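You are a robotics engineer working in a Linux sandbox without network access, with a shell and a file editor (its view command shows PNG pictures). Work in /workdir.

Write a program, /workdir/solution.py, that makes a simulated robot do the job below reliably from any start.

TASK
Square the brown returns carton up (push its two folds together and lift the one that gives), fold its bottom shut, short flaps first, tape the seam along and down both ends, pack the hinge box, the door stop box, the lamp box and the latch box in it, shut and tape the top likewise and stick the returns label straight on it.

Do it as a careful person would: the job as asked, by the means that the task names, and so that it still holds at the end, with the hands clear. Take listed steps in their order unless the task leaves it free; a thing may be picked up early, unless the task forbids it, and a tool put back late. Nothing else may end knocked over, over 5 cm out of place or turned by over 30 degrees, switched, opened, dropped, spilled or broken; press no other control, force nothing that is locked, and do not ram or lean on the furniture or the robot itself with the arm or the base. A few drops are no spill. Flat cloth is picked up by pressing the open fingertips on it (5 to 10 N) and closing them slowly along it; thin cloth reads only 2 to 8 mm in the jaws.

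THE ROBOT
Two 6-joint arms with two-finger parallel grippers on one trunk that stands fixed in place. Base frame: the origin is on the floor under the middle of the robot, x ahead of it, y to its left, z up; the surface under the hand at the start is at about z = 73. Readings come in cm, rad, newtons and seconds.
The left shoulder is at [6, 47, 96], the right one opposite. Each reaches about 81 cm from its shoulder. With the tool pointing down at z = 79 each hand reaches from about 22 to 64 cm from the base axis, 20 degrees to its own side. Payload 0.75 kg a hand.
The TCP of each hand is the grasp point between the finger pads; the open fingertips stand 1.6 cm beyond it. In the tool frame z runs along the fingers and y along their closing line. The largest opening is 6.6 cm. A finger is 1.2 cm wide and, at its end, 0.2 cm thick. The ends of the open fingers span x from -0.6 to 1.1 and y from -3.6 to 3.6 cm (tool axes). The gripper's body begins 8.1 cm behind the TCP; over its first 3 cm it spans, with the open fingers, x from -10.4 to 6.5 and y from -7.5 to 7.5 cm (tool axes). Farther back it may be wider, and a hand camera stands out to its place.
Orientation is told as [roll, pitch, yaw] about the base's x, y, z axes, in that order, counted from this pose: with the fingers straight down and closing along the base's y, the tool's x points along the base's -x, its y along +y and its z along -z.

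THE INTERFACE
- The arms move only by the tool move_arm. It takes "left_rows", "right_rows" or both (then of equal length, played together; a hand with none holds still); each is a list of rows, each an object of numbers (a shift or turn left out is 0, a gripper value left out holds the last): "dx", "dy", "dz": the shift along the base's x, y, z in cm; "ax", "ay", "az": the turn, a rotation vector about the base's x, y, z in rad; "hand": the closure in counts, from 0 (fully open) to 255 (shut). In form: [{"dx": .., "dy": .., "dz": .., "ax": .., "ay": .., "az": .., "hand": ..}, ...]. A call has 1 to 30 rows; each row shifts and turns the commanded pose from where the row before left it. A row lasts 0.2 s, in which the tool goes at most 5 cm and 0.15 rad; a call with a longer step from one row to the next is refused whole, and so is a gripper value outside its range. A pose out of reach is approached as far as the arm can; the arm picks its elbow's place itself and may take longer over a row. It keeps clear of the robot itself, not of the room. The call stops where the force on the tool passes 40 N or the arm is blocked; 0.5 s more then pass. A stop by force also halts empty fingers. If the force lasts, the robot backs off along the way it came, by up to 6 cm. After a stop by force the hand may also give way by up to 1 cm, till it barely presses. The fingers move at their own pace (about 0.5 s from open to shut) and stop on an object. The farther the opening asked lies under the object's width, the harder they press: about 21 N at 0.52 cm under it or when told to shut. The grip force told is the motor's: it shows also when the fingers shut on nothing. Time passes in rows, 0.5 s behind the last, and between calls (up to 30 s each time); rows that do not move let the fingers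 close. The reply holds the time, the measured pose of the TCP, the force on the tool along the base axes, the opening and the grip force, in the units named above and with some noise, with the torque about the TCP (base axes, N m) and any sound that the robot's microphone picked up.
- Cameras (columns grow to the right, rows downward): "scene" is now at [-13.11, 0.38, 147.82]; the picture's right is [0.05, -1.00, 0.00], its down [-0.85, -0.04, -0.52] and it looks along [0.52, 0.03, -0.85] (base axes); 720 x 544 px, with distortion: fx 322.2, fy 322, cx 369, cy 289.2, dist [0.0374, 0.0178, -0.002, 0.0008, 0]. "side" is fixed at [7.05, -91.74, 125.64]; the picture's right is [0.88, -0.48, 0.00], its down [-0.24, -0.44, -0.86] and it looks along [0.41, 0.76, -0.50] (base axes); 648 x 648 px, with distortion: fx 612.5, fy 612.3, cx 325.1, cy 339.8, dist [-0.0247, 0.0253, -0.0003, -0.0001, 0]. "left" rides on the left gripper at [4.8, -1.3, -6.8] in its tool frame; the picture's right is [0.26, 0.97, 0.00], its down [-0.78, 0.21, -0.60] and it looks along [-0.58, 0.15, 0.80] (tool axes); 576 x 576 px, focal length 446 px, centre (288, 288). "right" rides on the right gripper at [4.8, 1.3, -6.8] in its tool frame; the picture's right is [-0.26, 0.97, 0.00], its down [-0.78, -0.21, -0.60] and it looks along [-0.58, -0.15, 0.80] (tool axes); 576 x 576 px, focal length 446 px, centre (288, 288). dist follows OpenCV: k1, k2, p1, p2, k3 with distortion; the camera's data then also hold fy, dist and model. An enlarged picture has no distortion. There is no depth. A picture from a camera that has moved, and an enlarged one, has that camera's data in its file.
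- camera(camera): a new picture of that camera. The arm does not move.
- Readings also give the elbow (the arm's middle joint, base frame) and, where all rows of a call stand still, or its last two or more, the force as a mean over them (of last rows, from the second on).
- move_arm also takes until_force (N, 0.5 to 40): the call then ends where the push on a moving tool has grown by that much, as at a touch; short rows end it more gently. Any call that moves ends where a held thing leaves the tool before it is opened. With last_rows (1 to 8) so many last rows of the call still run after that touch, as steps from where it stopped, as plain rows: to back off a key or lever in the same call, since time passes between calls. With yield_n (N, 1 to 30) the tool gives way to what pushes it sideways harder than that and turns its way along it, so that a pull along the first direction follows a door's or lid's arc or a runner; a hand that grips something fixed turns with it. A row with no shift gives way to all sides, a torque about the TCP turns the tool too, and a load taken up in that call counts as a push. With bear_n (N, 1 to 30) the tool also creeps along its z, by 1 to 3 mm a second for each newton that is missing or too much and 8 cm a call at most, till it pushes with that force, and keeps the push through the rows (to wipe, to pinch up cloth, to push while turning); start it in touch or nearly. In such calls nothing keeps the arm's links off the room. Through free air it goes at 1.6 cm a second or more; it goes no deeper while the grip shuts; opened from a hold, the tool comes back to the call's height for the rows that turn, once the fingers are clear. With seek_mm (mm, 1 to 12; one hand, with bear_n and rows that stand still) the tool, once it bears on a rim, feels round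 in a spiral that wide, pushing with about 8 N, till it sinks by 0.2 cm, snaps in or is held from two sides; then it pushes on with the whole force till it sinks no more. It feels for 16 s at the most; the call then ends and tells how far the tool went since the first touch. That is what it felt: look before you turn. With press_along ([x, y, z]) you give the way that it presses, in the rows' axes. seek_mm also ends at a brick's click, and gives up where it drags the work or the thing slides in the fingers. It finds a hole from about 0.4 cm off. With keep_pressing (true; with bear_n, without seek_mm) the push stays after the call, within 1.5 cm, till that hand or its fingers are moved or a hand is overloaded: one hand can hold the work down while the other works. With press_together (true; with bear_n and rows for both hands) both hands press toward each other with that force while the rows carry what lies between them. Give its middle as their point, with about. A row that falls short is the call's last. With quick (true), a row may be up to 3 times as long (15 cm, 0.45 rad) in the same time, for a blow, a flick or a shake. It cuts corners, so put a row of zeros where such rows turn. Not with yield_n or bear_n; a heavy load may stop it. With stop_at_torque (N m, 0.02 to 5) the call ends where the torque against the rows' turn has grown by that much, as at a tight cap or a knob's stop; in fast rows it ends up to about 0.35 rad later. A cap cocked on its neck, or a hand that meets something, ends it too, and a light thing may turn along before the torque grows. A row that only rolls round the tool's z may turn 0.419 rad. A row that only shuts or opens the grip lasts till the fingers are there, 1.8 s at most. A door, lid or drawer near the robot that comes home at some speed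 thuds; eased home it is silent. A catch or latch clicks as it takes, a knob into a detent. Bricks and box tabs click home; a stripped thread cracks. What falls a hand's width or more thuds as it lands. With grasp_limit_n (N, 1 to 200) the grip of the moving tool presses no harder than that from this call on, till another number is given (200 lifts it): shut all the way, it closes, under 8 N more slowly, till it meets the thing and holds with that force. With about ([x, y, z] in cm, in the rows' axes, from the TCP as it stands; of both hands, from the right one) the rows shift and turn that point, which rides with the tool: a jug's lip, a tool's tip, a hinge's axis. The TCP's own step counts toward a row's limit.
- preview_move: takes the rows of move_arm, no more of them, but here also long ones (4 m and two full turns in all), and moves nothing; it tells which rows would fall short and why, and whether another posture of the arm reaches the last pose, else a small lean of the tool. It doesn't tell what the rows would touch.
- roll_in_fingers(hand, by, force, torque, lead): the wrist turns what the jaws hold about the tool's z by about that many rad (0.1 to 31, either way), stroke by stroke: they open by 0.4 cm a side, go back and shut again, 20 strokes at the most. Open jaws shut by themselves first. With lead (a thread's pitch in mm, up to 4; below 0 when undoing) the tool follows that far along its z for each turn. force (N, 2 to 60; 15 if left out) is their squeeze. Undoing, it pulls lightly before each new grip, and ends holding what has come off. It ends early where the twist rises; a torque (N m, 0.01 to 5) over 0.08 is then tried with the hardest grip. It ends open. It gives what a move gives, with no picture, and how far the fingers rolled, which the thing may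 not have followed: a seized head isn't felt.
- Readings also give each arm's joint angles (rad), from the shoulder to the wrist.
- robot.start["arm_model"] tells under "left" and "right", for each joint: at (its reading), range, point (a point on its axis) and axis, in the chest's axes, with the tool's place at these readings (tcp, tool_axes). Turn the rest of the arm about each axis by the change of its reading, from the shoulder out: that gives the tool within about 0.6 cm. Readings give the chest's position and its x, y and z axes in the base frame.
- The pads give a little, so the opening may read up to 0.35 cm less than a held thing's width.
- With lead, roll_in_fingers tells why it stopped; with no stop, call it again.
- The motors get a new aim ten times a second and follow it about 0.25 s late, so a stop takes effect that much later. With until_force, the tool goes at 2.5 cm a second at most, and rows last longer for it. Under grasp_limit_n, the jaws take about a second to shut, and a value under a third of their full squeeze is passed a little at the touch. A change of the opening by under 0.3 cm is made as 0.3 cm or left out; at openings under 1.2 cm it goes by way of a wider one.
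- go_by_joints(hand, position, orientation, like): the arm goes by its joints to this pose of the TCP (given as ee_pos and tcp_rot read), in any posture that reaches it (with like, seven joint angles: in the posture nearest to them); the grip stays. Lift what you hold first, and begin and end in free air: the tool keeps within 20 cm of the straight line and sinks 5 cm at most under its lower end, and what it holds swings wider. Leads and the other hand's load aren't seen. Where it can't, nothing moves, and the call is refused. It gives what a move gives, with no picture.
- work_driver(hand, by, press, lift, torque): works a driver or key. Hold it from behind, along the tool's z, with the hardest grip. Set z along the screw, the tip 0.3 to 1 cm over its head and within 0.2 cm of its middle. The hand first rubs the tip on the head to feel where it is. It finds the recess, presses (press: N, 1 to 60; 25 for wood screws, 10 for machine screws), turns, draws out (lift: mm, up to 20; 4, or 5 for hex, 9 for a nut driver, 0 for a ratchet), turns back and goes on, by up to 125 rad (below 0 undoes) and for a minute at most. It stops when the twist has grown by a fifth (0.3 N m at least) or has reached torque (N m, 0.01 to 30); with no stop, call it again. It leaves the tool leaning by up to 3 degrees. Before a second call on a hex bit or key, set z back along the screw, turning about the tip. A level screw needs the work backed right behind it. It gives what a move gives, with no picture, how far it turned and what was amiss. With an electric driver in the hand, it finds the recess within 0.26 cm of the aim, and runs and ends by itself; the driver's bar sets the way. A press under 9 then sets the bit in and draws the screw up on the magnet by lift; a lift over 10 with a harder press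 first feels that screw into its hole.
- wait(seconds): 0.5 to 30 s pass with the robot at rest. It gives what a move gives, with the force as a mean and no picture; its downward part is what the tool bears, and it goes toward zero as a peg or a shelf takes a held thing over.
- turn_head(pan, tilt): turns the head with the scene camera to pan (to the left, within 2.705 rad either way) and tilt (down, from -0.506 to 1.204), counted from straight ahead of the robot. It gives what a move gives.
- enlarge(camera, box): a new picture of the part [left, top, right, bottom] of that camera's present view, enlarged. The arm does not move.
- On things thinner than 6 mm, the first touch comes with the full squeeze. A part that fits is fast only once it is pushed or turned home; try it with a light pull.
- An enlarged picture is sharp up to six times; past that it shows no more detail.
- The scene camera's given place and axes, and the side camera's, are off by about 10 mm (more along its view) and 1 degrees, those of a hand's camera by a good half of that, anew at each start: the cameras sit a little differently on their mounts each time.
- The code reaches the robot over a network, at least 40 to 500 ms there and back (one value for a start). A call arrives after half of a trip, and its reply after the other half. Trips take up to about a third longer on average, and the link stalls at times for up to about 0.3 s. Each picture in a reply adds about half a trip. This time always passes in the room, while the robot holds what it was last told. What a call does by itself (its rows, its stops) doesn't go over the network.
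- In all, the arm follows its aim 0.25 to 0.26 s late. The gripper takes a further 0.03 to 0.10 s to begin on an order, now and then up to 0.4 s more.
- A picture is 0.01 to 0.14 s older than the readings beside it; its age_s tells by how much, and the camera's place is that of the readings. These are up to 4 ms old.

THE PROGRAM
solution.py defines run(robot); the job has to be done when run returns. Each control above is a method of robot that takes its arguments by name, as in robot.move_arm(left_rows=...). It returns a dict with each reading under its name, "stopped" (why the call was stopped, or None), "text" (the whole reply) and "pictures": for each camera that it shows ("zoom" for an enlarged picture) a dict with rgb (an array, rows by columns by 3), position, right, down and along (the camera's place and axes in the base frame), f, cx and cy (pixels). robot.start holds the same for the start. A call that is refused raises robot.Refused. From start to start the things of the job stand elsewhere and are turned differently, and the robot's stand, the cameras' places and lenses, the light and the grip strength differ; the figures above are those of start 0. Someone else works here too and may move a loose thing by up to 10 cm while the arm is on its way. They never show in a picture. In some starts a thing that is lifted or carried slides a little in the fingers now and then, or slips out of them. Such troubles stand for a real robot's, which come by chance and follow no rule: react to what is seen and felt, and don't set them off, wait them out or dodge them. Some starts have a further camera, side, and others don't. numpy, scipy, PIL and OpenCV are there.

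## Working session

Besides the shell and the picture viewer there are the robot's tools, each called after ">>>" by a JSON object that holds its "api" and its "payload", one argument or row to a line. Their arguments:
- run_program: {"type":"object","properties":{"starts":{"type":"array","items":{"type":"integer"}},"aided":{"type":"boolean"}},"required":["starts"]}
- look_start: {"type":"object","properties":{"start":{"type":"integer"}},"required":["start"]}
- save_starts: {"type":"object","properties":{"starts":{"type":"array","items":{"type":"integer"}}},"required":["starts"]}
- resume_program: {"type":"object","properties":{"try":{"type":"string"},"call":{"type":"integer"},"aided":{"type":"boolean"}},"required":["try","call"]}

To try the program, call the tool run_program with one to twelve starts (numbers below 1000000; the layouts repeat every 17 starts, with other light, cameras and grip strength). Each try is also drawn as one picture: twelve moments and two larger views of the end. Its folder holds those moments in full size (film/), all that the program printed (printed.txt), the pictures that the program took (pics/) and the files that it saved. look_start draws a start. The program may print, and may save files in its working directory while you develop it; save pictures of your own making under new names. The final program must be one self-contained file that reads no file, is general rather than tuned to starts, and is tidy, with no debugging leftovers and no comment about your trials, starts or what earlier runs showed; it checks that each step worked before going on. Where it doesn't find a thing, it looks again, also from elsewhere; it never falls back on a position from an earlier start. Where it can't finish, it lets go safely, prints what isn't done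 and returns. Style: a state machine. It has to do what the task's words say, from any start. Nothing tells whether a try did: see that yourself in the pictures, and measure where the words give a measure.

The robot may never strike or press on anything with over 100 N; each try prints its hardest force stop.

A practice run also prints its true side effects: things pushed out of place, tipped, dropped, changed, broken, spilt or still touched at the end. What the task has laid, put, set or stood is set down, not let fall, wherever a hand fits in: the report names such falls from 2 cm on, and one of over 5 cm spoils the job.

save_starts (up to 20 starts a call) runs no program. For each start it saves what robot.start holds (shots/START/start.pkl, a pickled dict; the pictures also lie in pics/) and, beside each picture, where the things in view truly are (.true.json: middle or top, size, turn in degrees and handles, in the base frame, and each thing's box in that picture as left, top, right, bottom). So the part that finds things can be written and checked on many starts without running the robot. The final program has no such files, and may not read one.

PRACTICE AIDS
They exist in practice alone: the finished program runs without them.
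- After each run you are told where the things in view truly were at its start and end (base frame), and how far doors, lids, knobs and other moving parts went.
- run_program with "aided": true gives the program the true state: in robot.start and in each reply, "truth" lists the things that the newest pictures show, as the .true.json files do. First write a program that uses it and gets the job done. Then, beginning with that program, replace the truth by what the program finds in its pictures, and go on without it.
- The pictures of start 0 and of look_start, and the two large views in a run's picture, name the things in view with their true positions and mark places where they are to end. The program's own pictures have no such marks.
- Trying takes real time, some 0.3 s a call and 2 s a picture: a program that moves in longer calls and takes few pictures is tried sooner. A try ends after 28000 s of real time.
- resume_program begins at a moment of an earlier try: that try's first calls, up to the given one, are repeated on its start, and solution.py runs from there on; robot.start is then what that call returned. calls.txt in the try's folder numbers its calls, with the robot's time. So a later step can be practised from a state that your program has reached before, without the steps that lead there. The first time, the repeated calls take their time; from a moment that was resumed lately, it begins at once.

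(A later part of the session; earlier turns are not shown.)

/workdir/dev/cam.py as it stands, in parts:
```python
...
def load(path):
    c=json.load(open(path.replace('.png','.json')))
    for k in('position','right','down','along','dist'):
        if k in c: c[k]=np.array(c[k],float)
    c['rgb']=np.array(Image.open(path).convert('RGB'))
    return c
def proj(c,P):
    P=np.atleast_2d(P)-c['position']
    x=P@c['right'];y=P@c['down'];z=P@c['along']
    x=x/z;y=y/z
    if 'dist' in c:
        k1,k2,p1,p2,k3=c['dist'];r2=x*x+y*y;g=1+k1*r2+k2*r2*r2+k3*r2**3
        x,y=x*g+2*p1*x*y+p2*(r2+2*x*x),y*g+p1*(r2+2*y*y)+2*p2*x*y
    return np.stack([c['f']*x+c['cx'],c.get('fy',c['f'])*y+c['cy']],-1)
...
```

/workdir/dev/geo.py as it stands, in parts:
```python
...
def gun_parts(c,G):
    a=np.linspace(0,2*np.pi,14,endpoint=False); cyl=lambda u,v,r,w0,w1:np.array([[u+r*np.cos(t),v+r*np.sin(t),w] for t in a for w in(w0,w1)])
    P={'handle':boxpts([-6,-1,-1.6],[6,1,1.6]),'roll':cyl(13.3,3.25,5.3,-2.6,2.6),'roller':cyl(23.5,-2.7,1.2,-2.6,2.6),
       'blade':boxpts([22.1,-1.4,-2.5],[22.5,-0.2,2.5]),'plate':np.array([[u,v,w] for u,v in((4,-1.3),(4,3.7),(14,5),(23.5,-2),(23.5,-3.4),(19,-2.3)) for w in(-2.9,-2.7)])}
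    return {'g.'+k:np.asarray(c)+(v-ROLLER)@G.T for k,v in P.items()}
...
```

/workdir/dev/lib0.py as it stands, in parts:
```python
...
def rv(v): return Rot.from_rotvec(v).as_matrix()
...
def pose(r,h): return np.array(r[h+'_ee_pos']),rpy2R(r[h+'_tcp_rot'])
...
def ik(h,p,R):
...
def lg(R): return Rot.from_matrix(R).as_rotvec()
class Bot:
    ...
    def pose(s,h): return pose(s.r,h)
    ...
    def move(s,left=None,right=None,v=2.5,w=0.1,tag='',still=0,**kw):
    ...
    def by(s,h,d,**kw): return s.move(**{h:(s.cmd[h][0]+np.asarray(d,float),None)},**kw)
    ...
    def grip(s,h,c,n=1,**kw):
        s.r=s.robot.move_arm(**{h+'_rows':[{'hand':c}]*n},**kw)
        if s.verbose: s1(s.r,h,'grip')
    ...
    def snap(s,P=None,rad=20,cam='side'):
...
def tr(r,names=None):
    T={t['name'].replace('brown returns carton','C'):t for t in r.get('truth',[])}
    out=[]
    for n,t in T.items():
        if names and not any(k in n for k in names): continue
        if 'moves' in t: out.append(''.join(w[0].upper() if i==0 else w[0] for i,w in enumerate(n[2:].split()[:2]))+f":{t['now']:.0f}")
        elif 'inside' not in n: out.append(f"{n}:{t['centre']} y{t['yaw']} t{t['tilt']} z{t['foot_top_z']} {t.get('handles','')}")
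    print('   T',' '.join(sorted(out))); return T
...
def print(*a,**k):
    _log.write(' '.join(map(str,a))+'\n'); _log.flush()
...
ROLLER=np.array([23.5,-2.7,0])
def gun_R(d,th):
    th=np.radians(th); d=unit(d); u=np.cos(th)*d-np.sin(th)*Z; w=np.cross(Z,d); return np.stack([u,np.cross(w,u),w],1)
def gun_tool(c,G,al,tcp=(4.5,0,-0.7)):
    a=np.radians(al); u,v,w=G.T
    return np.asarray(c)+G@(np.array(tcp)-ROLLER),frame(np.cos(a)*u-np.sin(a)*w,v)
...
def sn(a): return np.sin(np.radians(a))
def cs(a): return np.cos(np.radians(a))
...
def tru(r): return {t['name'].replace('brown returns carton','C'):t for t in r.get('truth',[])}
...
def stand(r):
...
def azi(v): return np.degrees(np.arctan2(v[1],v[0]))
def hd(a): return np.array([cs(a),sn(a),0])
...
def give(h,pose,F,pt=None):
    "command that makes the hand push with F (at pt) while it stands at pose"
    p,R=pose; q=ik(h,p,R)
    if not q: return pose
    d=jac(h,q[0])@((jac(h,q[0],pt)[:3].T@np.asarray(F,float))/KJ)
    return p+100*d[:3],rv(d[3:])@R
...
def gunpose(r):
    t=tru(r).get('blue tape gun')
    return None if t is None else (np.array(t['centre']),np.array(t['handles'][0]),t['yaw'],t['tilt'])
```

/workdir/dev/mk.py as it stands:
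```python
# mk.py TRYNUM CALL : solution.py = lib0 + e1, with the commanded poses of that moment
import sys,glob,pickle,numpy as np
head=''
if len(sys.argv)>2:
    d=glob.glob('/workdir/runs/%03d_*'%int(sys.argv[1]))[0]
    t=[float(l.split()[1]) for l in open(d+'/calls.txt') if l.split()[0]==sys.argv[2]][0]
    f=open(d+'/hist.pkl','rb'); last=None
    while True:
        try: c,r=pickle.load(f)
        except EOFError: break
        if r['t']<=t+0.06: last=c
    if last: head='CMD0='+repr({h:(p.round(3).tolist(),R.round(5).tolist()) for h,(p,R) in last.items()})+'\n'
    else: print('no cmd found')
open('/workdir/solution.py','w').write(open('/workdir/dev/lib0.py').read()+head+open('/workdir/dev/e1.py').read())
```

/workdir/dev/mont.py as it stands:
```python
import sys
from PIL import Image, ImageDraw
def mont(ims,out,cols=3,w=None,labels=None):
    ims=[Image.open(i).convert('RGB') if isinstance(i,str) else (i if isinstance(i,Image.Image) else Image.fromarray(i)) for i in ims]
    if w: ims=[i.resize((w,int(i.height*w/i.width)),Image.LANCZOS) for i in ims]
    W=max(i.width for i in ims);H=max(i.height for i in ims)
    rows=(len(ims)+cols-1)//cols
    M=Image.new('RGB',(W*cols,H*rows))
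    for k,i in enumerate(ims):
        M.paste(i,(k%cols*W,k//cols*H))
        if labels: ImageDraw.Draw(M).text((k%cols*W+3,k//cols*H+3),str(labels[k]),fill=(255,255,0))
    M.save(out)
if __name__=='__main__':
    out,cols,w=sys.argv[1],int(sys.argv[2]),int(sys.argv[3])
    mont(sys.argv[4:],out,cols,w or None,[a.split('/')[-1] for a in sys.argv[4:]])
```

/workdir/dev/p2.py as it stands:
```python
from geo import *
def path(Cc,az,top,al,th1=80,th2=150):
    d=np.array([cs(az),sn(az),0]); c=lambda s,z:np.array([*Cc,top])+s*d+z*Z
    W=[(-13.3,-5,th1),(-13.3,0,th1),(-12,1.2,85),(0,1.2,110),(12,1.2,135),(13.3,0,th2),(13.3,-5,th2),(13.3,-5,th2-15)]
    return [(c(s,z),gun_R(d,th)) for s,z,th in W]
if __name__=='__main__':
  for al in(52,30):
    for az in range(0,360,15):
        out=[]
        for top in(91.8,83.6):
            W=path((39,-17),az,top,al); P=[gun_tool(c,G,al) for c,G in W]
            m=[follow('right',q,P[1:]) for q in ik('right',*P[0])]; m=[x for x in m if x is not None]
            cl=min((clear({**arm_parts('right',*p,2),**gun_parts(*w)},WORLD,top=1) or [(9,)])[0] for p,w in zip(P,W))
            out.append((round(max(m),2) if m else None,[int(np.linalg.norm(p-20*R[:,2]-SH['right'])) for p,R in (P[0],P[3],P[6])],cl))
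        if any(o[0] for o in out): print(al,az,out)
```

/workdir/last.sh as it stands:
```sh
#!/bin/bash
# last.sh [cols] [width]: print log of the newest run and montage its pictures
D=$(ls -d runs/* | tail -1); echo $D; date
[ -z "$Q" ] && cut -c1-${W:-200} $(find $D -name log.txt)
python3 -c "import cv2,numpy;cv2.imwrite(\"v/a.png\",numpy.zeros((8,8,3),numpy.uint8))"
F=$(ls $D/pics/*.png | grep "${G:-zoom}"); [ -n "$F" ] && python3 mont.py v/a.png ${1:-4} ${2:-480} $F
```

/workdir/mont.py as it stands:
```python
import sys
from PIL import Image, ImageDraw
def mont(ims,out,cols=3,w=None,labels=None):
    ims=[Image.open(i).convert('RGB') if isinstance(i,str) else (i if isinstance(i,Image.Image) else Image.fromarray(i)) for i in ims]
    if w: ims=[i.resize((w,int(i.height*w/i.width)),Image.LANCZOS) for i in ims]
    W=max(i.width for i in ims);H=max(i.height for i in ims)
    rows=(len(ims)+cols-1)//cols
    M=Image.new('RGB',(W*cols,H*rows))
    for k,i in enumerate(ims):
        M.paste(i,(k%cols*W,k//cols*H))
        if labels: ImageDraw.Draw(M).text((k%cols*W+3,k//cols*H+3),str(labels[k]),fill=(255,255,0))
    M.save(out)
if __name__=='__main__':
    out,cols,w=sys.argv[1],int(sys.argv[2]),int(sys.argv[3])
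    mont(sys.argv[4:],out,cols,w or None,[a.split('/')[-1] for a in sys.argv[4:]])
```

```bash
cd /workdir; cat > dev/g1.py <<'E'
from geo import *
import cam
from scipy.optimize import least_squares
def gunframe(c,h,yaw,tilt,G0,cl=(9.35,1.8,0)):
    def f(x):
        G=rv(x)@G0; u=G[:,0]
        return np.r_[(G@cl-(c-h))/.06,(np.degrees(np.arccos(G[2,2]))-tilt)/.4,(u[1]*cs(yaw)-u[0]*sn(yaw))/.01]
    s=least_squares(f,np.zeros(3)); return rv(s.x)@G0,s.cost
D='/workdir/runs/044_start14/pics/'
e=hd(-77);m=np.cross(Z,e); Cc=np.array([34.1,-20.1,0])
K=np.array([Cc+s*12.1*e+t*8.6*m+91.8*Z for s,t in((1,-1),(1,1),(-1,-1))])
for cl in((9.35,1.8,0),(9.3,2.3,0)):
    h=np.array([40.0,-38.9,112.8]);G,cost=gunframe(np.array([39.0,-39.8,103.4]),h,159,82,gun_R(-e,80),cl)
    print(cl,cost,G.T,'theta',np.degrees(np.arctan2(-G[2,0],G[:,0]@-e)),'roller',np.stack([e,m,Z])@(h+G@ROLLER-Cc-91.6*Z))
    ims=[]
    for n,obs in(('263_zoom',(108,348)),('265_zoom',(361,338))):
        c=cam.load(D+n+'.png'); im=cv2.resize(c['rgb'],None,fx=2,fy=2); k=560/c['rgb'].shape[1]
        off=np.array(obs)/k-cam.proj(c,K[0])[0]; print(off)
        for V in list(gun_parts(h+G@ROLLER,G).values())+[K]:
            for p in (cam.proj(c,V)+off)*2: cv2.circle(im,tuple(int(x) for x in p),3,(255,0,0),-1)
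        ims.append(cv2.resize(im,(800,int(800*im.shape[0]/im.shape[1]))))
    cv2.imwrite('/workdir/v/%s.png'%('a' if cl[1]<2 else 'b'),np.hstack([np.pad(i,((0,800-i.shape[0]),(0,0),(0,0))) for i in ims])[...,::-1])
E
python3 dev/g1.py
```

```text
(9.35, 1.8, 0) 0.11260837450387312 [[-0.19  0.07 -0.98]
 [ 0.44 -0.88 -0.15]
 [-0.88 -0.46  0.14]] theta 83.29714299714227 roller [14.35 -3.13 -1.38]
[13.99 13.02]
[-7.92 13.16]
(9.3, 2.3, 0) 1.01838778394544 [[-0.25  0.1  -0.96]
 [ 0.58 -0.78 -0.23]
 [-0.78 -0.62  0.14]] theta 81.12417200712531 roller [13.7  -4.76 -0.82]
[13.99 13.02]
[-7.92 13.16]
```

View /workdir/v/a.png

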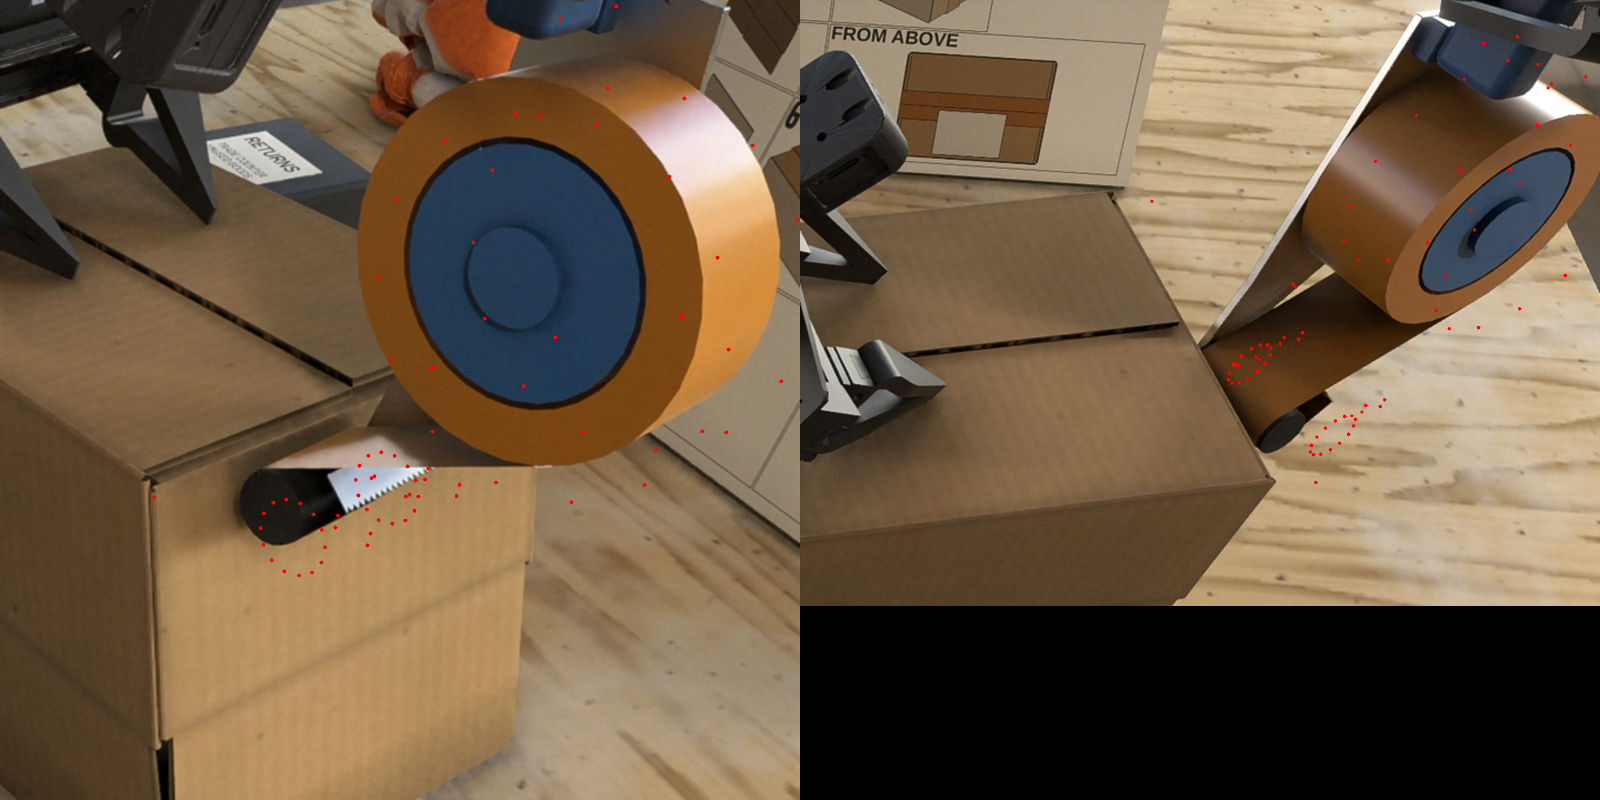

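```bash
cd /workdir; cat >> dev/lib0.py <<'E'
from scipy.optimize import least_squares
def gunframe(r,G0,cl=(9.35,1.8,0)):
    c,h,yaw,tilt=gunpose(r)
    def f(x):
        G=rv(x)@G0; u=G[:,0]
        return np.r_[(G@cl-(c-h))/.06,(np.degrees(np.arccos(G[2,2]))-tilt)/.4,(u[1]*cs(yaw)-u[0]*sn(yaw))/.01,x/.15]
    G=rv(least_squares(f,np.zeros(3)).x)@G0
    return h+G@ROLLER,G
class Gun:
    "roller place and gun axes in the tool frame"
    def __init__(s,b,al=51,tcp=(4.95,.1,.2)):
        s.b=b; p,R=gun_tool(np.zeros(3),np.eye(3),al,tcp); s.c=-R.T@p; s.G=R.T
    def see(s,r):
        p,R=s.b.pose('right'); return gunframe(r,R@s.G)
    def cal(s,r):
        p,R=s.b.pose('right'); c,G=s.see(r); s.c=R.T@(c-p); s.G=R.T@G
    def tool(s,c,G):
        R=G@s.G.T; return c-R@s.c,R
    def now(s):
        p,R=s.b.pose('right'); return p+R@s.c,R@s.G
E
cat > dev/e1.py <<'E'
def run(robot):
    b=Bot(robot); r0=b.snap(); g=Gun(b); g.cal(r0)
    L,A,R_,B,th,e,m=stand(robot.camera(camera='scene')); Cc=(L+R_)/2; az=azi(e)
    P=lambda s,t,z:Cc+s*e+t*m+(91.8+z)*Z; F=np.stack([e,m,Z]); h='right'
    def look(tag,s=12):
        r=b.snap(P(s,0,0),11); c,G=g.see(r); T=tru(r)
        print('    ',tag,'roller',F@(c-P(0,0,0)),'pred',F@(g.now()[0]-P(0,0,0)),'th %.0f'%np.degrees(np.arctan2(-G[2,0],G[:,0]@-e)),'w',F@G[:,2],T['C']['centre'],[k for k in T if 'tape' in k]); return r
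    def go(s,z,th,Fo=(0,0)):
        c=P(s,0,z); b.move(right=give(h,g.tool(c,gun_R(-e,th)),-Fo[0]*e-Fo[1]*Z,c),v=.8,w=.05,still=1)
    go(17,4,75); go(10,4,75); g.cal(look('over')); go(10,3,75); g.cal(look('over'))
    go(10,1.2,75,(0,3)); look('touch',9)
    go(10,1.2,75,(0,12)); look('press',9)
    go(7,1.2,75,(2,12)); look('roll',8)
    go(3,1.2,70,(2,12)); look('roll',6)
    go(3,5,70); look('lift',6)
E
python3 dev/mk.py 43 193
```

```text
(no output)
```

>>> {"api": "resume_program", "payload": {
  "try": "043_start14",
  "call": 193,
  "aided": true
}}

```text
start 14: the program ran to its end; ended at 228 s after 18 calls; force stops 0; side effects: returns carton back bottom is still touched; returns carton front bottom is still touched; returns gun is still touched; picture: runs/045_start14/film.png
truly, at the start (base frame, cm): brown returns carton middle [42.0, -11.8, 73.2], turned -90.0 degrees; hinge box middle [32.9, 24.1, 74.9], turned -95.0 degrees; brown returns carton inside top [37.5, -11.8, 81.8], turned -90.0 degrees; door stop box middle [31.9, 13.9, 75.4], turned -95.0 degrees; lamp box middle [40.7, 23.3, 76.3], turned -95.0 degrees; latch box middle [39.9, 13.1, 75.1], turned -95.0 degrees; returns label middle [51.9, 15.7, 80.5], turned -90.0 degrees; brown returns carton left bottom flap middle [33.0, -8.3, 73.9], turned to 0.0 degrees (shut 90.0, open 0.0); brown returns carton front bottom flap middle [32.6, -11.8, 73.2], turned to 0.0 degrees (shut 90.0, open 0.0); brown returns carton left wall middle [42.0, -8.3, 73.9], turned to 2.0 degrees (shut 90.0, open 0.0); brown returns carton back bottom flap middle [32.6, -28.8, 74.2], turned to 0.0 degrees (shut 90.0, open 0.0); brown returns carton back wall middle [42.0, -28.8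, 74.2], turned to 178.0 degrees (shut 90.0, open 0.0); brown returns carton left top flap middle [51.0, -8.3, 73.9], turned to 0.0 degrees (shut 90.0, open 0.0); brown returns carton front top flap middle [51.4, -11.8, 73.2], turned to 0.0 degrees (shut 90.0, open 0.0); brown returns carton right bottom flap middle [33.0, -32.3, 73.5], turned to -0.0 degrees (shut 90.0, open 0.0); spares tray middle [36.4, 18.5, 73.6], turned -95.0 degrees
truly, at the end (base frame, cm): brown returns carton middle [27.6, -27.6, 86.6], turned -73.0 degrees; hinge box middle [32.9, 24.1, 74.9], turned -95.0 degrees; brown returns carton inside top [35.9, -25.1, 91.1], turned -73.0 degrees; door stop box middle [31.9, 13.9, 75.4], turned -95.0 degrees; lamp box middle [40.7, 23.3, 76.3], turned -95.0 degrees; latch box middle [39.9, 13.1, 75.1], turned -95.0 degrees; returns label middle [51.9, 15.7, 80.5], turned -90.0 degrees; brown returns carton left bottom flap middle [33.6, -17.5, 91.3], turned to 90.0 degrees (shut 90.0, open 0.0); blue tape gun middle [38.9, -36.9, 108.1], turned 123.0 degrees; brown returns carton left wall middle [32.3, -13.3, 86.6], turned to 90.7 degrees (shut 90.0, open 0.0); brown returns carton back bottom flap middle [40.0, -23.6, 91.8], turned to 88.8 degrees (shut 90.0, open 0.0); brown returns carton front bottom flap middle [31.7, -26.4, 91.7], turned to 90.3 degrees (shut 90.0, open 0.0); brown returns carton back wall middle [44.1, -22.4, 86.6], turned to 89.3 degrees (shut 90.0, open 0.0); brown returns carton right bottom flap middle [38.1, -32.6, 91.3], turned to 90.0 degrees (shut 90.0, open 0.0); brown returns carton left top flap middle [32.3, -13.3, 77.6], turned to -1.0 degrees (shut 90.0, open 0.0); brown returns carton front top flap middle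 [28.0, -27.5, 77.3], turned to 5.4 degrees (shut 90.0, open 0.0)
truly, parts that move: brown returns carton left bottom flap turns from 90 (shut) to 0 (open) degrees: 0 at the start, 0 to 90 on the way, 90 at the end; brown returns carton front bottom flap turns from 90 (shut) to 0 (open) degrees: 0 at the start, 0 to 90.3 on the way, 90.3 at the end; brown returns carton left wall turns from 90 (shut) to 0 (open) degrees: 2 at the start, 2 to 90.7 on the way, 90.7 at the end; brown returns carton back bottom flap turns from 90 (shut) to 0 (open) degrees: 0 at the start, 0 to 88.8 on the way, 88.8 at the end; brown returns carton back wall turns from 90 (shut) to 0 (open) degrees: 178 at the start, 89.3 to 178 on the way, 89.3 at the end; brown returns carton left top flap turns from 90 (shut) to 0 (open) degrees: 0 at the start, -1 to 0 on the way, -1 at the end; brown returns carton front top flap turns from 90 (shut) to 0 (open) degrees: 0 at the start, 0 to 5.4 on the way, 5.4 at the end; brown returns carton right bottom flap turns from 90 (shut) to 0 (open) degrees: -0 at the start, -0 to 90 on the way, 90 at the end
```

```bash
cd /workdir; W=330 ./last.sh 4 480
```

```text
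runs/045_start14
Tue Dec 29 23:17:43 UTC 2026
 t=215.8 r p[43.03, -48.75, 112.56] r[-0.356, 0.768, -3.095] F[1.2, -2.1, -7.3] T[0.1, 0.01, 0.08] w2.18 g33.2 
 t=218.4 r p[41.38, -42.07, 113.18] r[-0.337, 0.782, -3.077] F[6.1, -1.4, 0.0] T[0.07, 0.02, 0.09] w2.18 g33.3 
     over roller [10.24 -2.06  4.25] pred [10.29 -1.41  4.36] th 74 w [ 0.07 -0.99  0.09] [27.6, -27.6, 86.6] ['blue tape gun']
 t=219.7 r p[41.52, -42.02, 112.44] r[-0.332, 0.788, -3.12] F[5.8, -1.9, -1.1] T[0.08, 0.02, 0.09] w2.18 g33.0 
     over roller [10.39 -1.29  3.27] pred [10.22 -1.47  3.46] th 75 w [-0.01 -1.    0.09] [27.6, -27.6, 86.6] ['blue tape gun']
 t=221.2 r p[41.08, -41.87, 110.37] r[-0.34, 0.789, -3.086] F[3.5, 0.4, -0.6] T[0.01, 0.06, 0.03] w2.18 g33.4 
     touch roller [ 9.95 -2.01  1.42] pred [10.11 -1.93  1.24] th 74 w [ 0.04 -1.    0.09] [27.6, -27.6, 86.6] ['blue tape gun']
 t=222.4 r p[41.02, -42.02, 110.22] r[-0.325, 0.789, -3.07] F[2.8, -0.3, 7.4] T[0.64, 0.24, 0.0] w2.18 g32.7 
     press roller [10.08 -2.16  1.2 ] pred [10.42 -2.11  1.02] th 74 w [ 0.05 -1.    0.08] [27.6, -27.6, 86.6] ['blue tape gun']
 t=224.3 r p[40.07, -39.02, 110.09] r[-0.337, 0.773, -3.075] F[4.5, -2.6, 6.2] T[0.54, 0.26, 0.07] w2.18 g33.0 
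     roll roller [ 6.7  -2.54  1.28] pred [ 7.08 -2.42  1.01] th 73 w [ 0.05 -0.99  0.1 ] [27.6, -27.6, 86.6] ['blue tape gun']
 t=225.9 r p[39.42, -36.61, 109.34] r[-0.428, 0.752, -3.135] F[3.1, -1.4, 6.9] T[0.52, 0.3, 0.1] w2.18 g32.5 
     roll roller [ 3.   -2.63  1.17] pred [ 3.42 -2.43  0.83] th 69 w [ 0.04 -0.99  0.12] [27.6, -27.6, 86.6] ['blue tape gun']
 t=228.4 r p[39.74, -36.62, 112.93] r[-0.452, 0.754, 3.108] F[0.7, 0.2, -8.4] T[0.01, -0.19, -0.01] w2.18 g33.3 
     lift roller [ 2.98 -1.98  4.79] pred [ 3.2  -1.79  4.54] th 69 w [ 0.02 -0.99  0.11] [27.6, -27.6, 86.6] ['blue tape gun']
```

View /workdir/v/a.png

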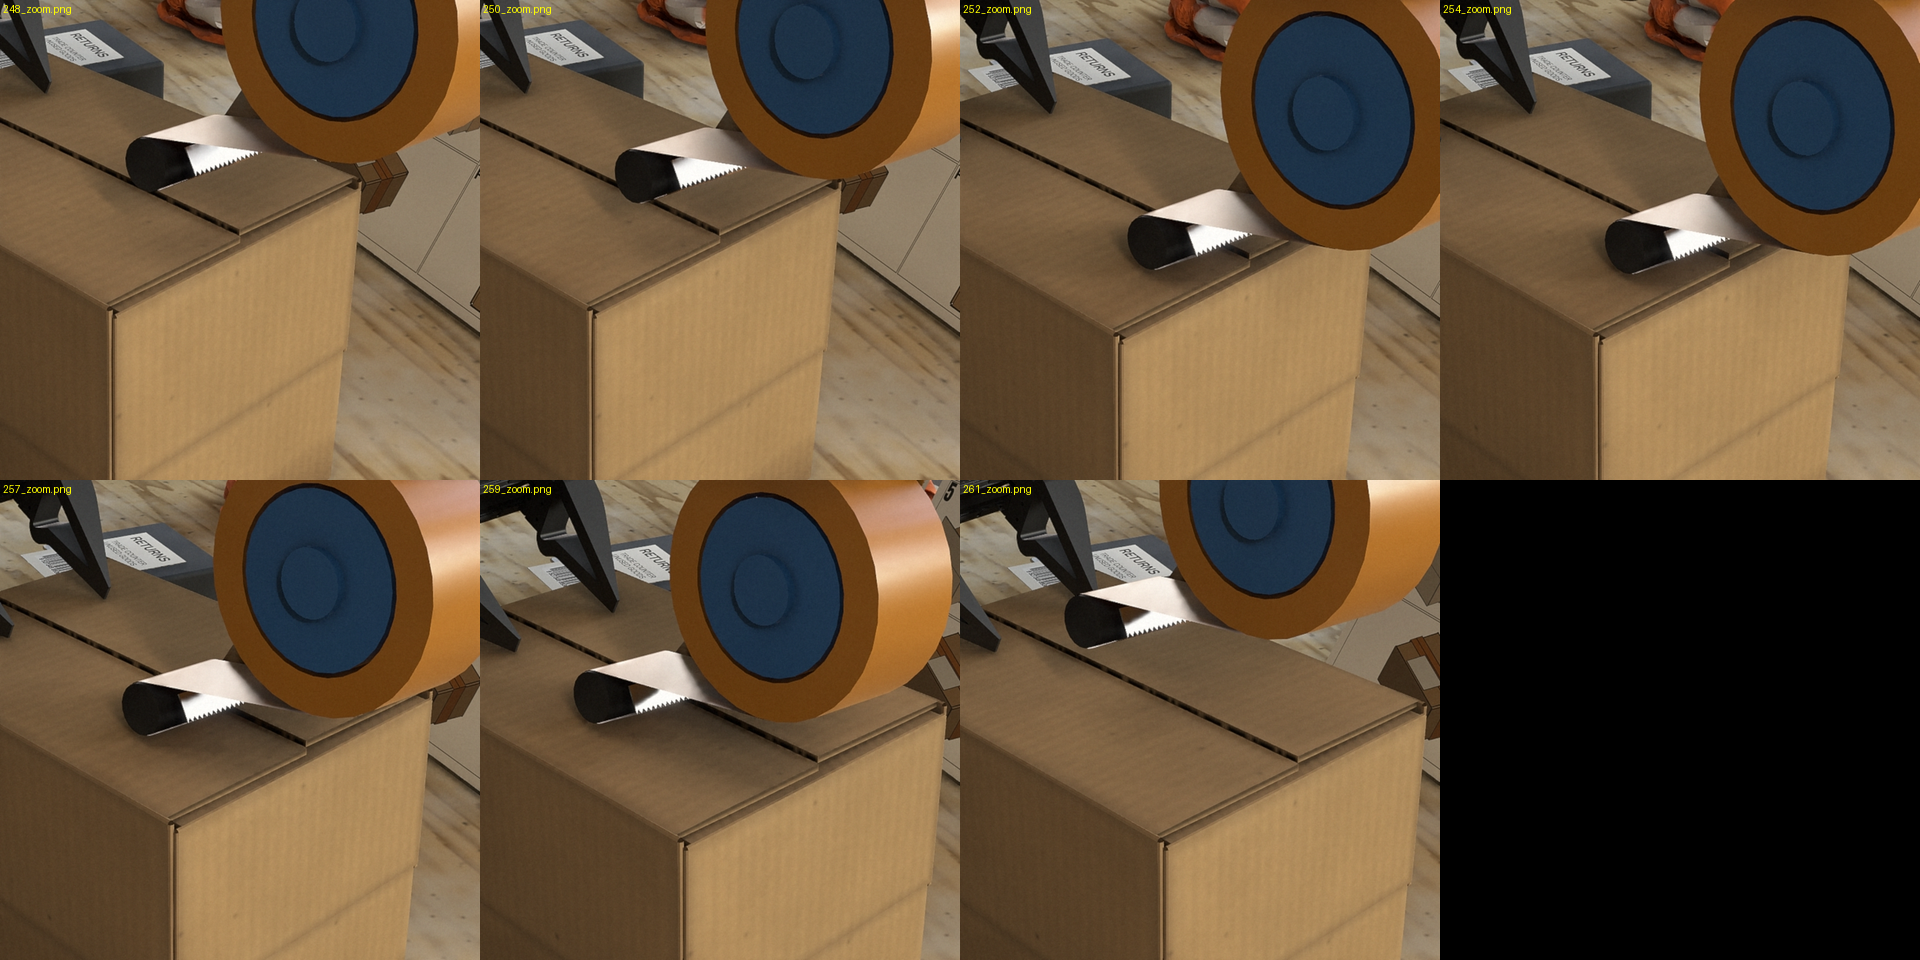

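```bash
cd /workdir; cat > dev/e1.py <<'E'
def run(robot):
    b=Bot(robot); r0=b.snap(); g=Gun(b); g.cal(r0)
    L,A,R_,B,th,e,m=stand(robot.camera(camera='scene')); Cc=(L+R_)/2; az=azi(e)
    P=lambda s,t,z:Cc+s*e+t*m+(91.8+z)*Z; F=np.stack([e,m,Z]); h='right'
    def look(tag,s=12):
        r=b.snap(P(s,0,0),11); c,G=g.see(r); T=tru(r)
        print('    ',tag,'roller',F@(c-P(0,0,0)),'pred',F@(g.now()[0]-P(0,0,0)),'th %.0f'%np.degrees(np.arctan2(-G[2,0],G[:,0]@-e)),'w',F@G[:,2],T['C']['centre'],[k for k in T if 'tape' in k]); return r
    off=[np.zeros(3),np.zeros(3)]
    def go(s,z,th,Fo=(0,0),n=0,free=(1,1,1)):
        c=P(s,0,z); G=gun_R(-e,th)
        for i in range(n+1):
            if i:
                c1,G1=g.now(); off[0]+=.8*F.T@((F@(c-c1))*free); off[1]+=.8*lg(G@G1.T)
            b.move(right=give(h,g.tool(c+off[0],rv(off[1])@G),-Fo[0]*e-Fo[1]*Z,c),v=.8,w=.05)
    go(17,4,75); go(10,4,75,n=1); g.cal(look('over')); go(10,2.2,75,n=3); g.cal(look('over'))
    go(10,1.2,75,(0,5),n=2,free=(1,1,0)); look('touch',9)
    go(10,1.2,75,(0,15),n=1,free=(1,1,0)); look('press',9)
    go(7,1.2,75,(2,15),n=1,free=(1,1,0)); look('roll',8)
    go(3,1.2,70,(2,15),n=1,free=(1,1,0)); look('roll',6)
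    go(3,5,70); look('lift',6)
E
python3 dev/mk.py 43 193
```

```text
(no output)
```

>>> {"api": "resume_program", "payload": {
  "try": "043_start14",
  "call": 193,
  "aided": true
}}

```text
start 14: the program ran to its end; ended at 235 s after 27 calls; force stops 0; side effects: returns carton front bottom is still touched; returns gun is still touched; picture: runs/046_start14/film.png
truly, at the start (base frame, cm): brown returns carton middle [42.0, -11.8, 73.2], turned -90.0 degrees; hinge box middle [32.9, 24.1, 74.9], turned -95.0 degrees; brown returns carton inside top [37.5, -11.8, 81.8], turned -90.0 degrees; door stop box middle [31.9, 13.9, 75.4], turned -95.0 degrees; lamp box middle [40.7, 23.3, 76.3], turned -95.0 degrees; latch box middle [39.9, 13.1, 75.1], turned -95.0 degrees; returns label middle [51.9, 15.7, 80.5], turned -90.0 degrees; brown returns carton left bottom flap middle [33.0, -8.3, 73.9], turned to 0.0 degrees (shut 90.0, open 0.0); brown returns carton front bottom flap middle [32.6, -11.8, 73.2], turned to 0.0 degrees (shut 90.0, open 0.0); brown returns carton left wall middle [42.0, -8.3, 73.9], turned to 2.0 degrees (shut 90.0, open 0.0); brown returns carton back bottom flap middle [32.6, -28.8, 74.2], turned to 0.0 degrees (shut 90.0, open 0.0); brown returns carton back wall middle [42.0, -28.8, 74.2], turned to 178.0 degrees (shut 90.0, open 0.0); brown returns carton left top flap middle [51.0, -8.3, 73.9], turned to 0.0 degrees (shut 90.0, open 0.0); brown returns carton front top flap middle [51.4, -11.8, 73.2], turned to 0.0 degrees (shut 90.0, open 0.0); brown returns carton right bottom flap middle [33.0, -32.3, 73.5], turned to -0.0 degrees (shut 90.0, open 0.0); spares tray middle [36.4, 18.5, 73.6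], turned -95.0 degrees
truly, at the end (base frame, cm): brown returns carton middle [27.6, -27.6, 86.6], turned -73.0 degrees; hinge box middle [32.9, 24.1, 74.9], turned -95.0 degrees; brown returns carton inside top [35.9, -25.1, 91.1], turned -73.0 degrees; door stop box middle [31.9, 13.9, 75.4], turned -95.0 degrees; lamp box middle [40.7, 23.3, 76.3], turned -95.0 degrees; latch box middle [39.9, 13.1, 75.1], turned -95.0 degrees; returns label middle [51.9, 15.7, 80.5], turned -90.0 degrees; brown returns carton left bottom flap middle [33.6, -17.5, 91.3], turned to 90.0 degrees (shut 90.0, open 0.0); blue tape gun middle [39.6, -36.4, 107.5], turned 106.0 degrees; brown returns carton left wall middle [32.4, -13.3, 86.6], turned to 90.7 degrees (shut 90.0, open 0.0); brown returns carton back bottom flap middle [40.0, -23.6, 91.7], turned to 90.3 degrees (shut 90.0, open 0.0); brown returns carton front bottom flap middle [31.7, -26.4, 91.7], turned to 90.3 degrees (shut 90.0, open 0.0); brown returns carton back wall middle [44.1, -22.4, 86.6], turned to 89.3 degrees (shut 90.0, open 0.0); brown returns carton right bottom flap middle [38.1, -32.6, 91.3], turned to 90.1 degrees (shut 90.0, open 0.0); brown returns carton left top flap middle [32.3, -13.3, 77.6], turned to -1.0 degrees (shut 90.0, open 0.0); brown returns carton front top flap middle [28.0, -27.5, 77.3], turned to 5.3 degrees (shut 90.0, open 0.0)
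truly, parts that move: brown returns carton left bottom flap turns from 90 (shut) to 0 (open) degrees: 0 at the start, 0 to 90 on the way, 90 at the end; brown returns carton front bottom flap turns from 90 (shut) to 0 (open) degrees: 0 at the start, 0 to 90.3 on the way, 90.3 at the end; brown returns carton left wall turns from 90 (shut) to 0 (open) degrees: 2 at the start, 2 to 90.7 on the way, 90.7 at the end; brown returns carton back bottom flap turns from 90 (shut) to 0 (open) degrees: 0 at the start, 0 to 90.3 on the way, 90.3 at the end; brown returns carton back wall turns from 90 (shut) to 0 (open) degrees: 178 at the start, 89.3 to 178 on the way, 89.3 at the end; brown returns carton left top flap turns from 90 (shut) to 0 (open) degrees: 0 at the start, -1 to 0 on the way, -1 at the end; brown returns carton front top flap turns from 90 (shut) to 0 (open) degrees: 0 at the start, 0 to 5.3 on the way, 5.3 at the end; brown returns carton right bottom flap turns from 90 (shut) to 0 (open) degrees: -0 at the start, -0 to 90.1 on the way, 90.1 at the end
```

```bash
cd /workdir; W=330 ./last.sh 4 480 | grep -v "^ t="
```

```text
runs/046_start14
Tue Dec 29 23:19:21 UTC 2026
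     over roller [10.02 -0.58  3.66] pred [ 9.95 -0.28  3.97] th 75 w [ 0.01 -1.    0.03] [27.6, -27.6, 86.6] ['blue tape gun']
     over roller [9.92 0.   2.24] pred [9.98 0.02 2.18] th 75 w [ 0. -1. -0.] [27.6, -27.6, 86.6] ['blue tape gun']
    ! ['heard: rip']
     touch roller [10.17 -0.24  1.15] pred [10.22 -0.14  1.09] th 75 w [ 0. -1.  0.] [27.6, -27.6, 86.6] ['blue tape gun']
     press roller [ 9.08 -0.29  1.08] pred [ 9.96 -0.21  0.59] th 72 w [ 0.02 -1.    0.  ] [27.6, -27.6, 86.6] ['blue tape gun']
    ! ['heard: rip']
     roll roller [ 4.99 -0.81  1.13] pred [ 6.36 -0.38  0.25] th 70 w [ 0.02 -1.    0.04] [27.6, -27.6, 86.6] ['blue tape gun']
    ! ['heard: rip']
     roll roller [ 1.37 -1.03  1.15] pred [ 2.93 -0.25 -0.09] th 64 w [ 0.   -1.    0.05] [27.6, -27.6, 86.6] ['blue tape gun']
     lift roller [2.51 0.42 4.25] pred [2.76 0.58 4.07] th 68 w [-0.02 -1.   -0.  ] [27.6, -27.6, 86.6] ['blue tape gun']
```

View /workdir/v/a.png

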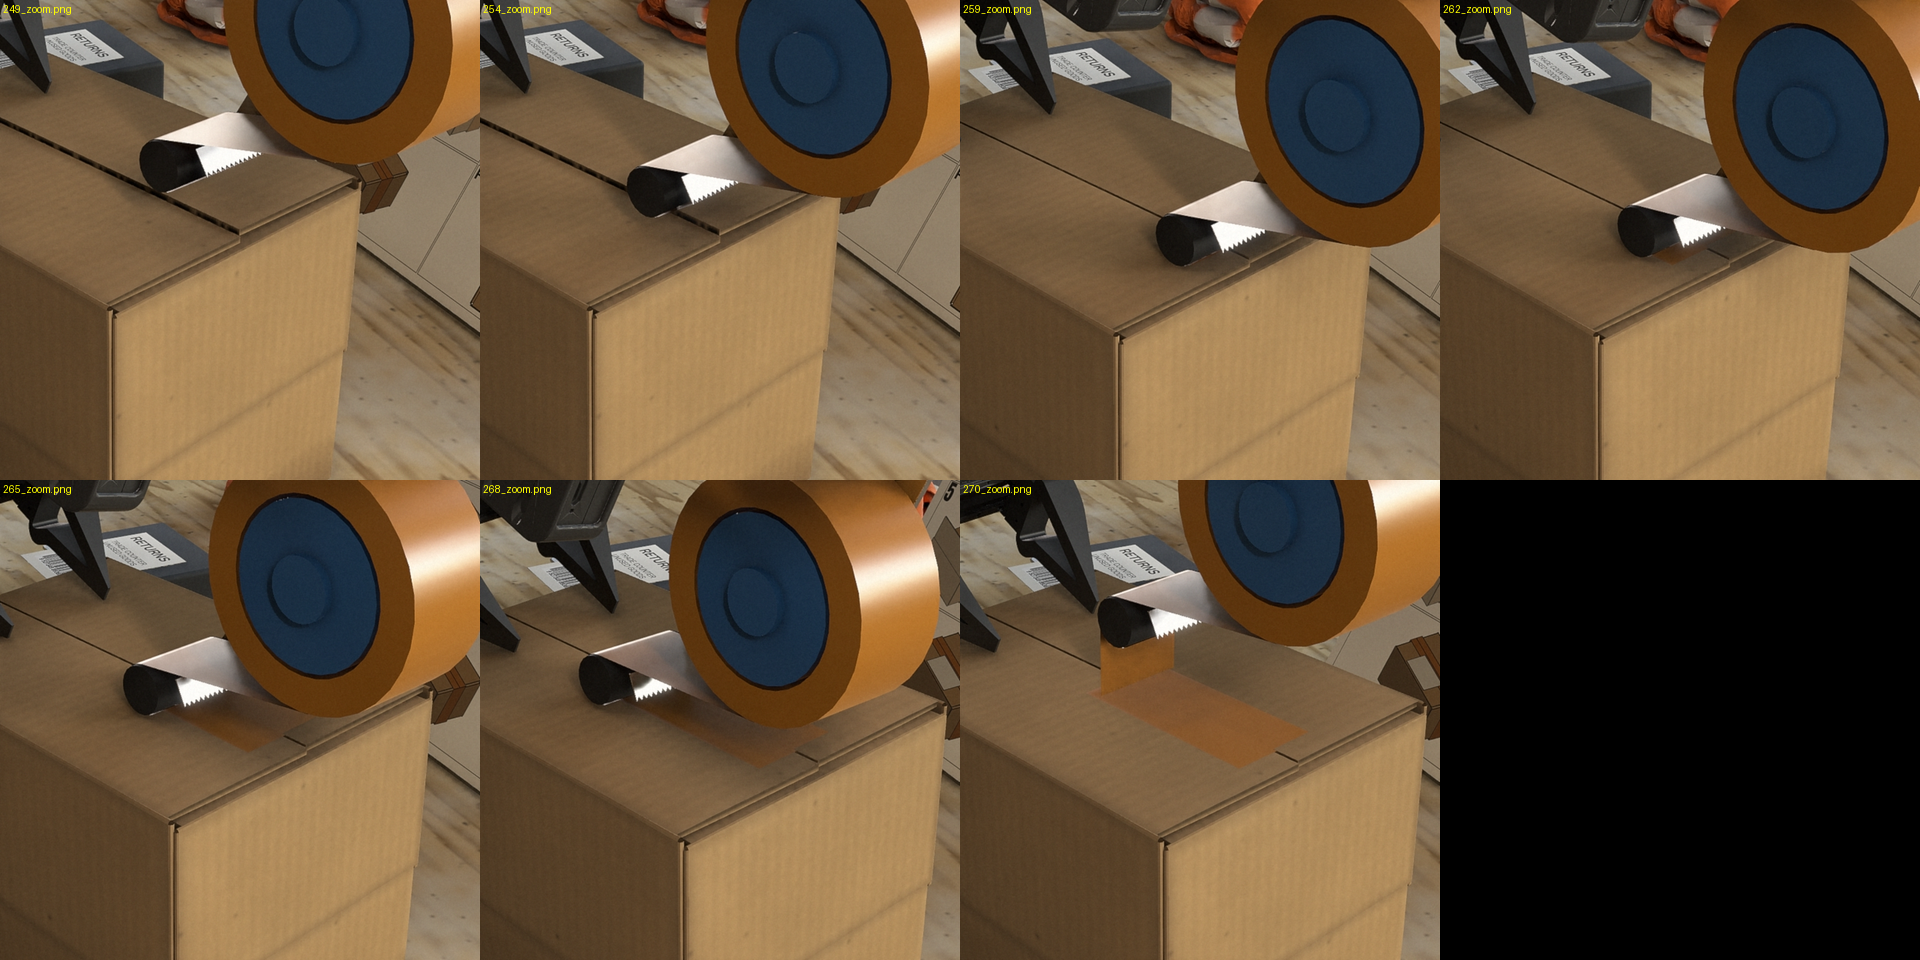

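```bash
cd /workdir
python3 dev/p2.py; python3 - <<'E'
import sys; sys.path.insert(0,'/workdir/dev')
from p2 import *
for az in (90,105,120):
  W=path((39,-17),az,91.8,52)
  print(az)
  for c,G in W: print('  ',ik('right',*gun_tool(c,G,52))[:1])
E
```

```text
52 180 [(None, [60, 39, 18], (np.float64(6.0), 'g.plate', 'plat')), (np.float64(0.29), [57, 34, 16], (0.0, 'g.plate', 'plat'))]
90
   [array([ 0.45, -0.5 ,  2.34, -0.57,  0.47, -2.21])]
   [array([ 0.45, -0.53,  2.19, -0.43,  0.63, -2.37])]
   [array([ 0.61, -0.46,  2.09, -0.62,  0.79, -2.21])]
   [array([ 1.13,  0.21,  1.38, -0.95,  1.41, -2.09])]
   []
   []
   []
   []
105
   [array([ 0.22, -0.33,  2.21,  0.39,  0.37,  2.89])]
   [array([ 0.22, -0.37,  2.07,  0.27,  0.54,  3.02])]
   [array([ 0.38, -0.37,  2.01, -0.08,  0.59, -2.93])]
   [array([ 1.12,  0.06,  1.58, -0.93,  1.16, -2.21])]
   []
   []
   []
   []
120
   [array([ 0.13, -0.12,  2.01,  0.84,  0.57,  2.27])]
   [array([ 0.13, -0.16,  1.88,  0.68,  0.7 ,  2.47])]
   [array([ 0.25, -0.21,  1.87,  0.45,  0.65,  2.67])]
   [array([ 1.08, -0.08,  1.75, -0.85,  0.91, -2.41])]
   [array([ 1.49,  0.54,  1.08, -1.12,  1.46, -2.47])]
   [array([ 1.56,  0.84,  0.79, -1.25,  1.61, -2.64])]
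   [array([ 1.56,  0.88,  0.89, -1.25,  1.57, -2.51])]
   [array([ 1.51,  0.62,  1.16, -1.14,  1.41, -2.32])]
```

```bash
cd /workdir; cat > dev/p3.py <<'E'
from geo import *
Cc=np.array([35.9,-25.1,0]);e=hd(-73);m=np.cross(Z,e)
P=lambda s,t,z:Cc+s*e+t*m+(91.8+z)*Z
for th in (45,50,55,60,65,70,80):
    print(th,end=': ')
    for s,z in((3,1.2),(-3,1.2),(-8,1.2),(-12,1.2),(-15,0),(-18,-1),(-14,-4)):
        q=[q for q in ik('right',*gun_tool(P(s,0,z),gun_R(-e,th),51,(4.95,.1,.2))) if q[4]>0]
        print(q[0][3:] if q else None,end='')
    print()
E
python3 dev/p3.py; tail -8 runs/046_start14/calls.txt
```

```text
45: [1.28 1.04 2.19][1.33 0.85 2.27][1.37 0.64 2.36][1.39 0.46 2.44][1.56 0.32 2.33][1.89 0.2  2.06][1.98 0.4  1.85]
50: [1.21 0.97 2.26][1.21 0.76 2.39][1.17 0.55 2.55][1.07 0.37 2.74][1.06 0.22 2.81][0.96 0.09 2.97][1.78 0.24 2.04]
55: [1.11 0.89 2.34][1.05 0.68 2.54][0.9  0.48 2.8 ]None[ 0.34  0.22 -2.78][-0.25  0.16 -2.14][1.15 0.12 2.66]
60: [0.99 0.81 2.45][0.84 0.6  2.73]None[ 0.17  0.36 -2.71][-0.17  0.3  -2.3 ][-0.54  0.29 -1.88][-0.11  0.14 -2.39]
65: [0.84 0.74 2.58][0.57 0.55 2.97][ 0.19  0.45 -2.83][-0.17  0.43 -2.4 ][-0.43  0.42 -2.08][-0.66  0.43 -1.8 ][-0.55  0.27 -1.97]
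70: [0.64 0.67 2.76][ 0.27  0.54 -3.04][-0.12  0.51 -2.55][-0.39  0.54 -2.21][-0.58  0.54 -1.98][-0.72  0.56 -1.78][-0.7   0.4  -1.85]
80: None[-0.28  0.63 -2.56][-0.52  0.7  -2.23][-0.65  0.76 -2.05][-0.74  0.77 -1.91][-0.8  0.8 -1.8][-0.83  0.66 -1.79]
213 229.2 s move_arm
214 229.9 s move_arm
215 230.0 s enlarge
216 231.4 s move_arm
217 232.2 s move_arm
218 232.2 s enlarge
219 234.6 s move_arm
220 234.6 s enlarge
```

```bash
cd /workdir; cat >> dev/lib0.py <<'E'
class Taper:
    def __init__(s,b,top=91.8):
        robot=b.robot; s.b=b; r0=b.snap(); s.g=Gun(b); s.top=top; s.off=[np.zeros(3),np.zeros(3)]
        r=robot.camera(camera='scene'); s.g.cal(r if gunpose(r) else r0); s.locate(r)
        p,R=b.pose('right'); pc,Rc=b.cmd['right']; s.off=[pc+Rc@s.g.c-p-R@s.g.c,lg(Rc@R.T)]
    def locate(s,r):
        L,A,R_,B,th,e,m=stand(r); s.Cc=(L+R_)/2; s.e=e; s.m=m; s.F=np.stack([e,m,Z])
    def P(s,a,t,z): return s.Cc+a*s.e+t*s.m+(s.top+z)*Z
    def look(s,tag,a=12,rad=11,cam='side'):
        r=s.b.snap(s.P(a,0,0),rad,cam); T=tru(r); F=s.F
        if gunpose(r):
            c,G=s.g.see(r); o=s.P(0,0,0)
            print('    ',tag,'roller',F@(c-o),'pred',F@(s.g.now()[0]-o),'th %.0f'%np.degrees(np.arctan2(-G[2,0],G[:,0]@-s.e)),'w',F@G[:,2],'F',F@s.b.r['right_force'],'w',s.b.r['right_gripper_width'])
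        tr(r,['C']); return r
    def go(s,a,z,th,Fo=(0,0),n=0,free=(1,1,1),t=0,v=.8):
        c=s.P(a,t,z); G=gun_R(-s.e,th); off=s.off; F=s.F; b=s.b; b.verbose=False
        for i in range(n+1):
            if i:
                c1,G1=s.g.now(); off[0]+=.8*F.T@((F@(c-c1))*free); off[1]+=.8*lg(G@G1.T)
            b.move(right=give('right',s.g.tool(c+off[0],rv(off[1])@G),-Fo[0]*s.e-Fo[1]*Z,c),v=v,w=.05)
            ex=[l for l in b.r['text'].split('\n') if not l.startswith(('t:','left_','right_','chest','head','left joints','right joints'))]
            if ex: print('    !',a,z,th,ex)
        b.verbose=True
E
cat > dev/e1.py <<'E'
def run(robot):
    b=Bot(robot); t=Taper(b)
    b.by('left',[0,0,10]); b.by('left',[-5,25,3]); t.look('left gone',0,18)
    t.go(0,5,55); t.go(-4,5,50); t.look('air',0,16)
    t.go(-17,5,50); t.look('air',-6,18)
    t.go(-17,2.5,50,n=1); t.look('down',-6,18)
    for z in(1.5,.7,0,-1,-2.5):
        t.go(-17,z,50); t.look('down',-11,10)
    t.go(-17,6,50); t.look('up',-6,18); t.look('up',-6,18,'scene')
E
python3 dev/mk.py 46 219
```

```text
(no output)
```

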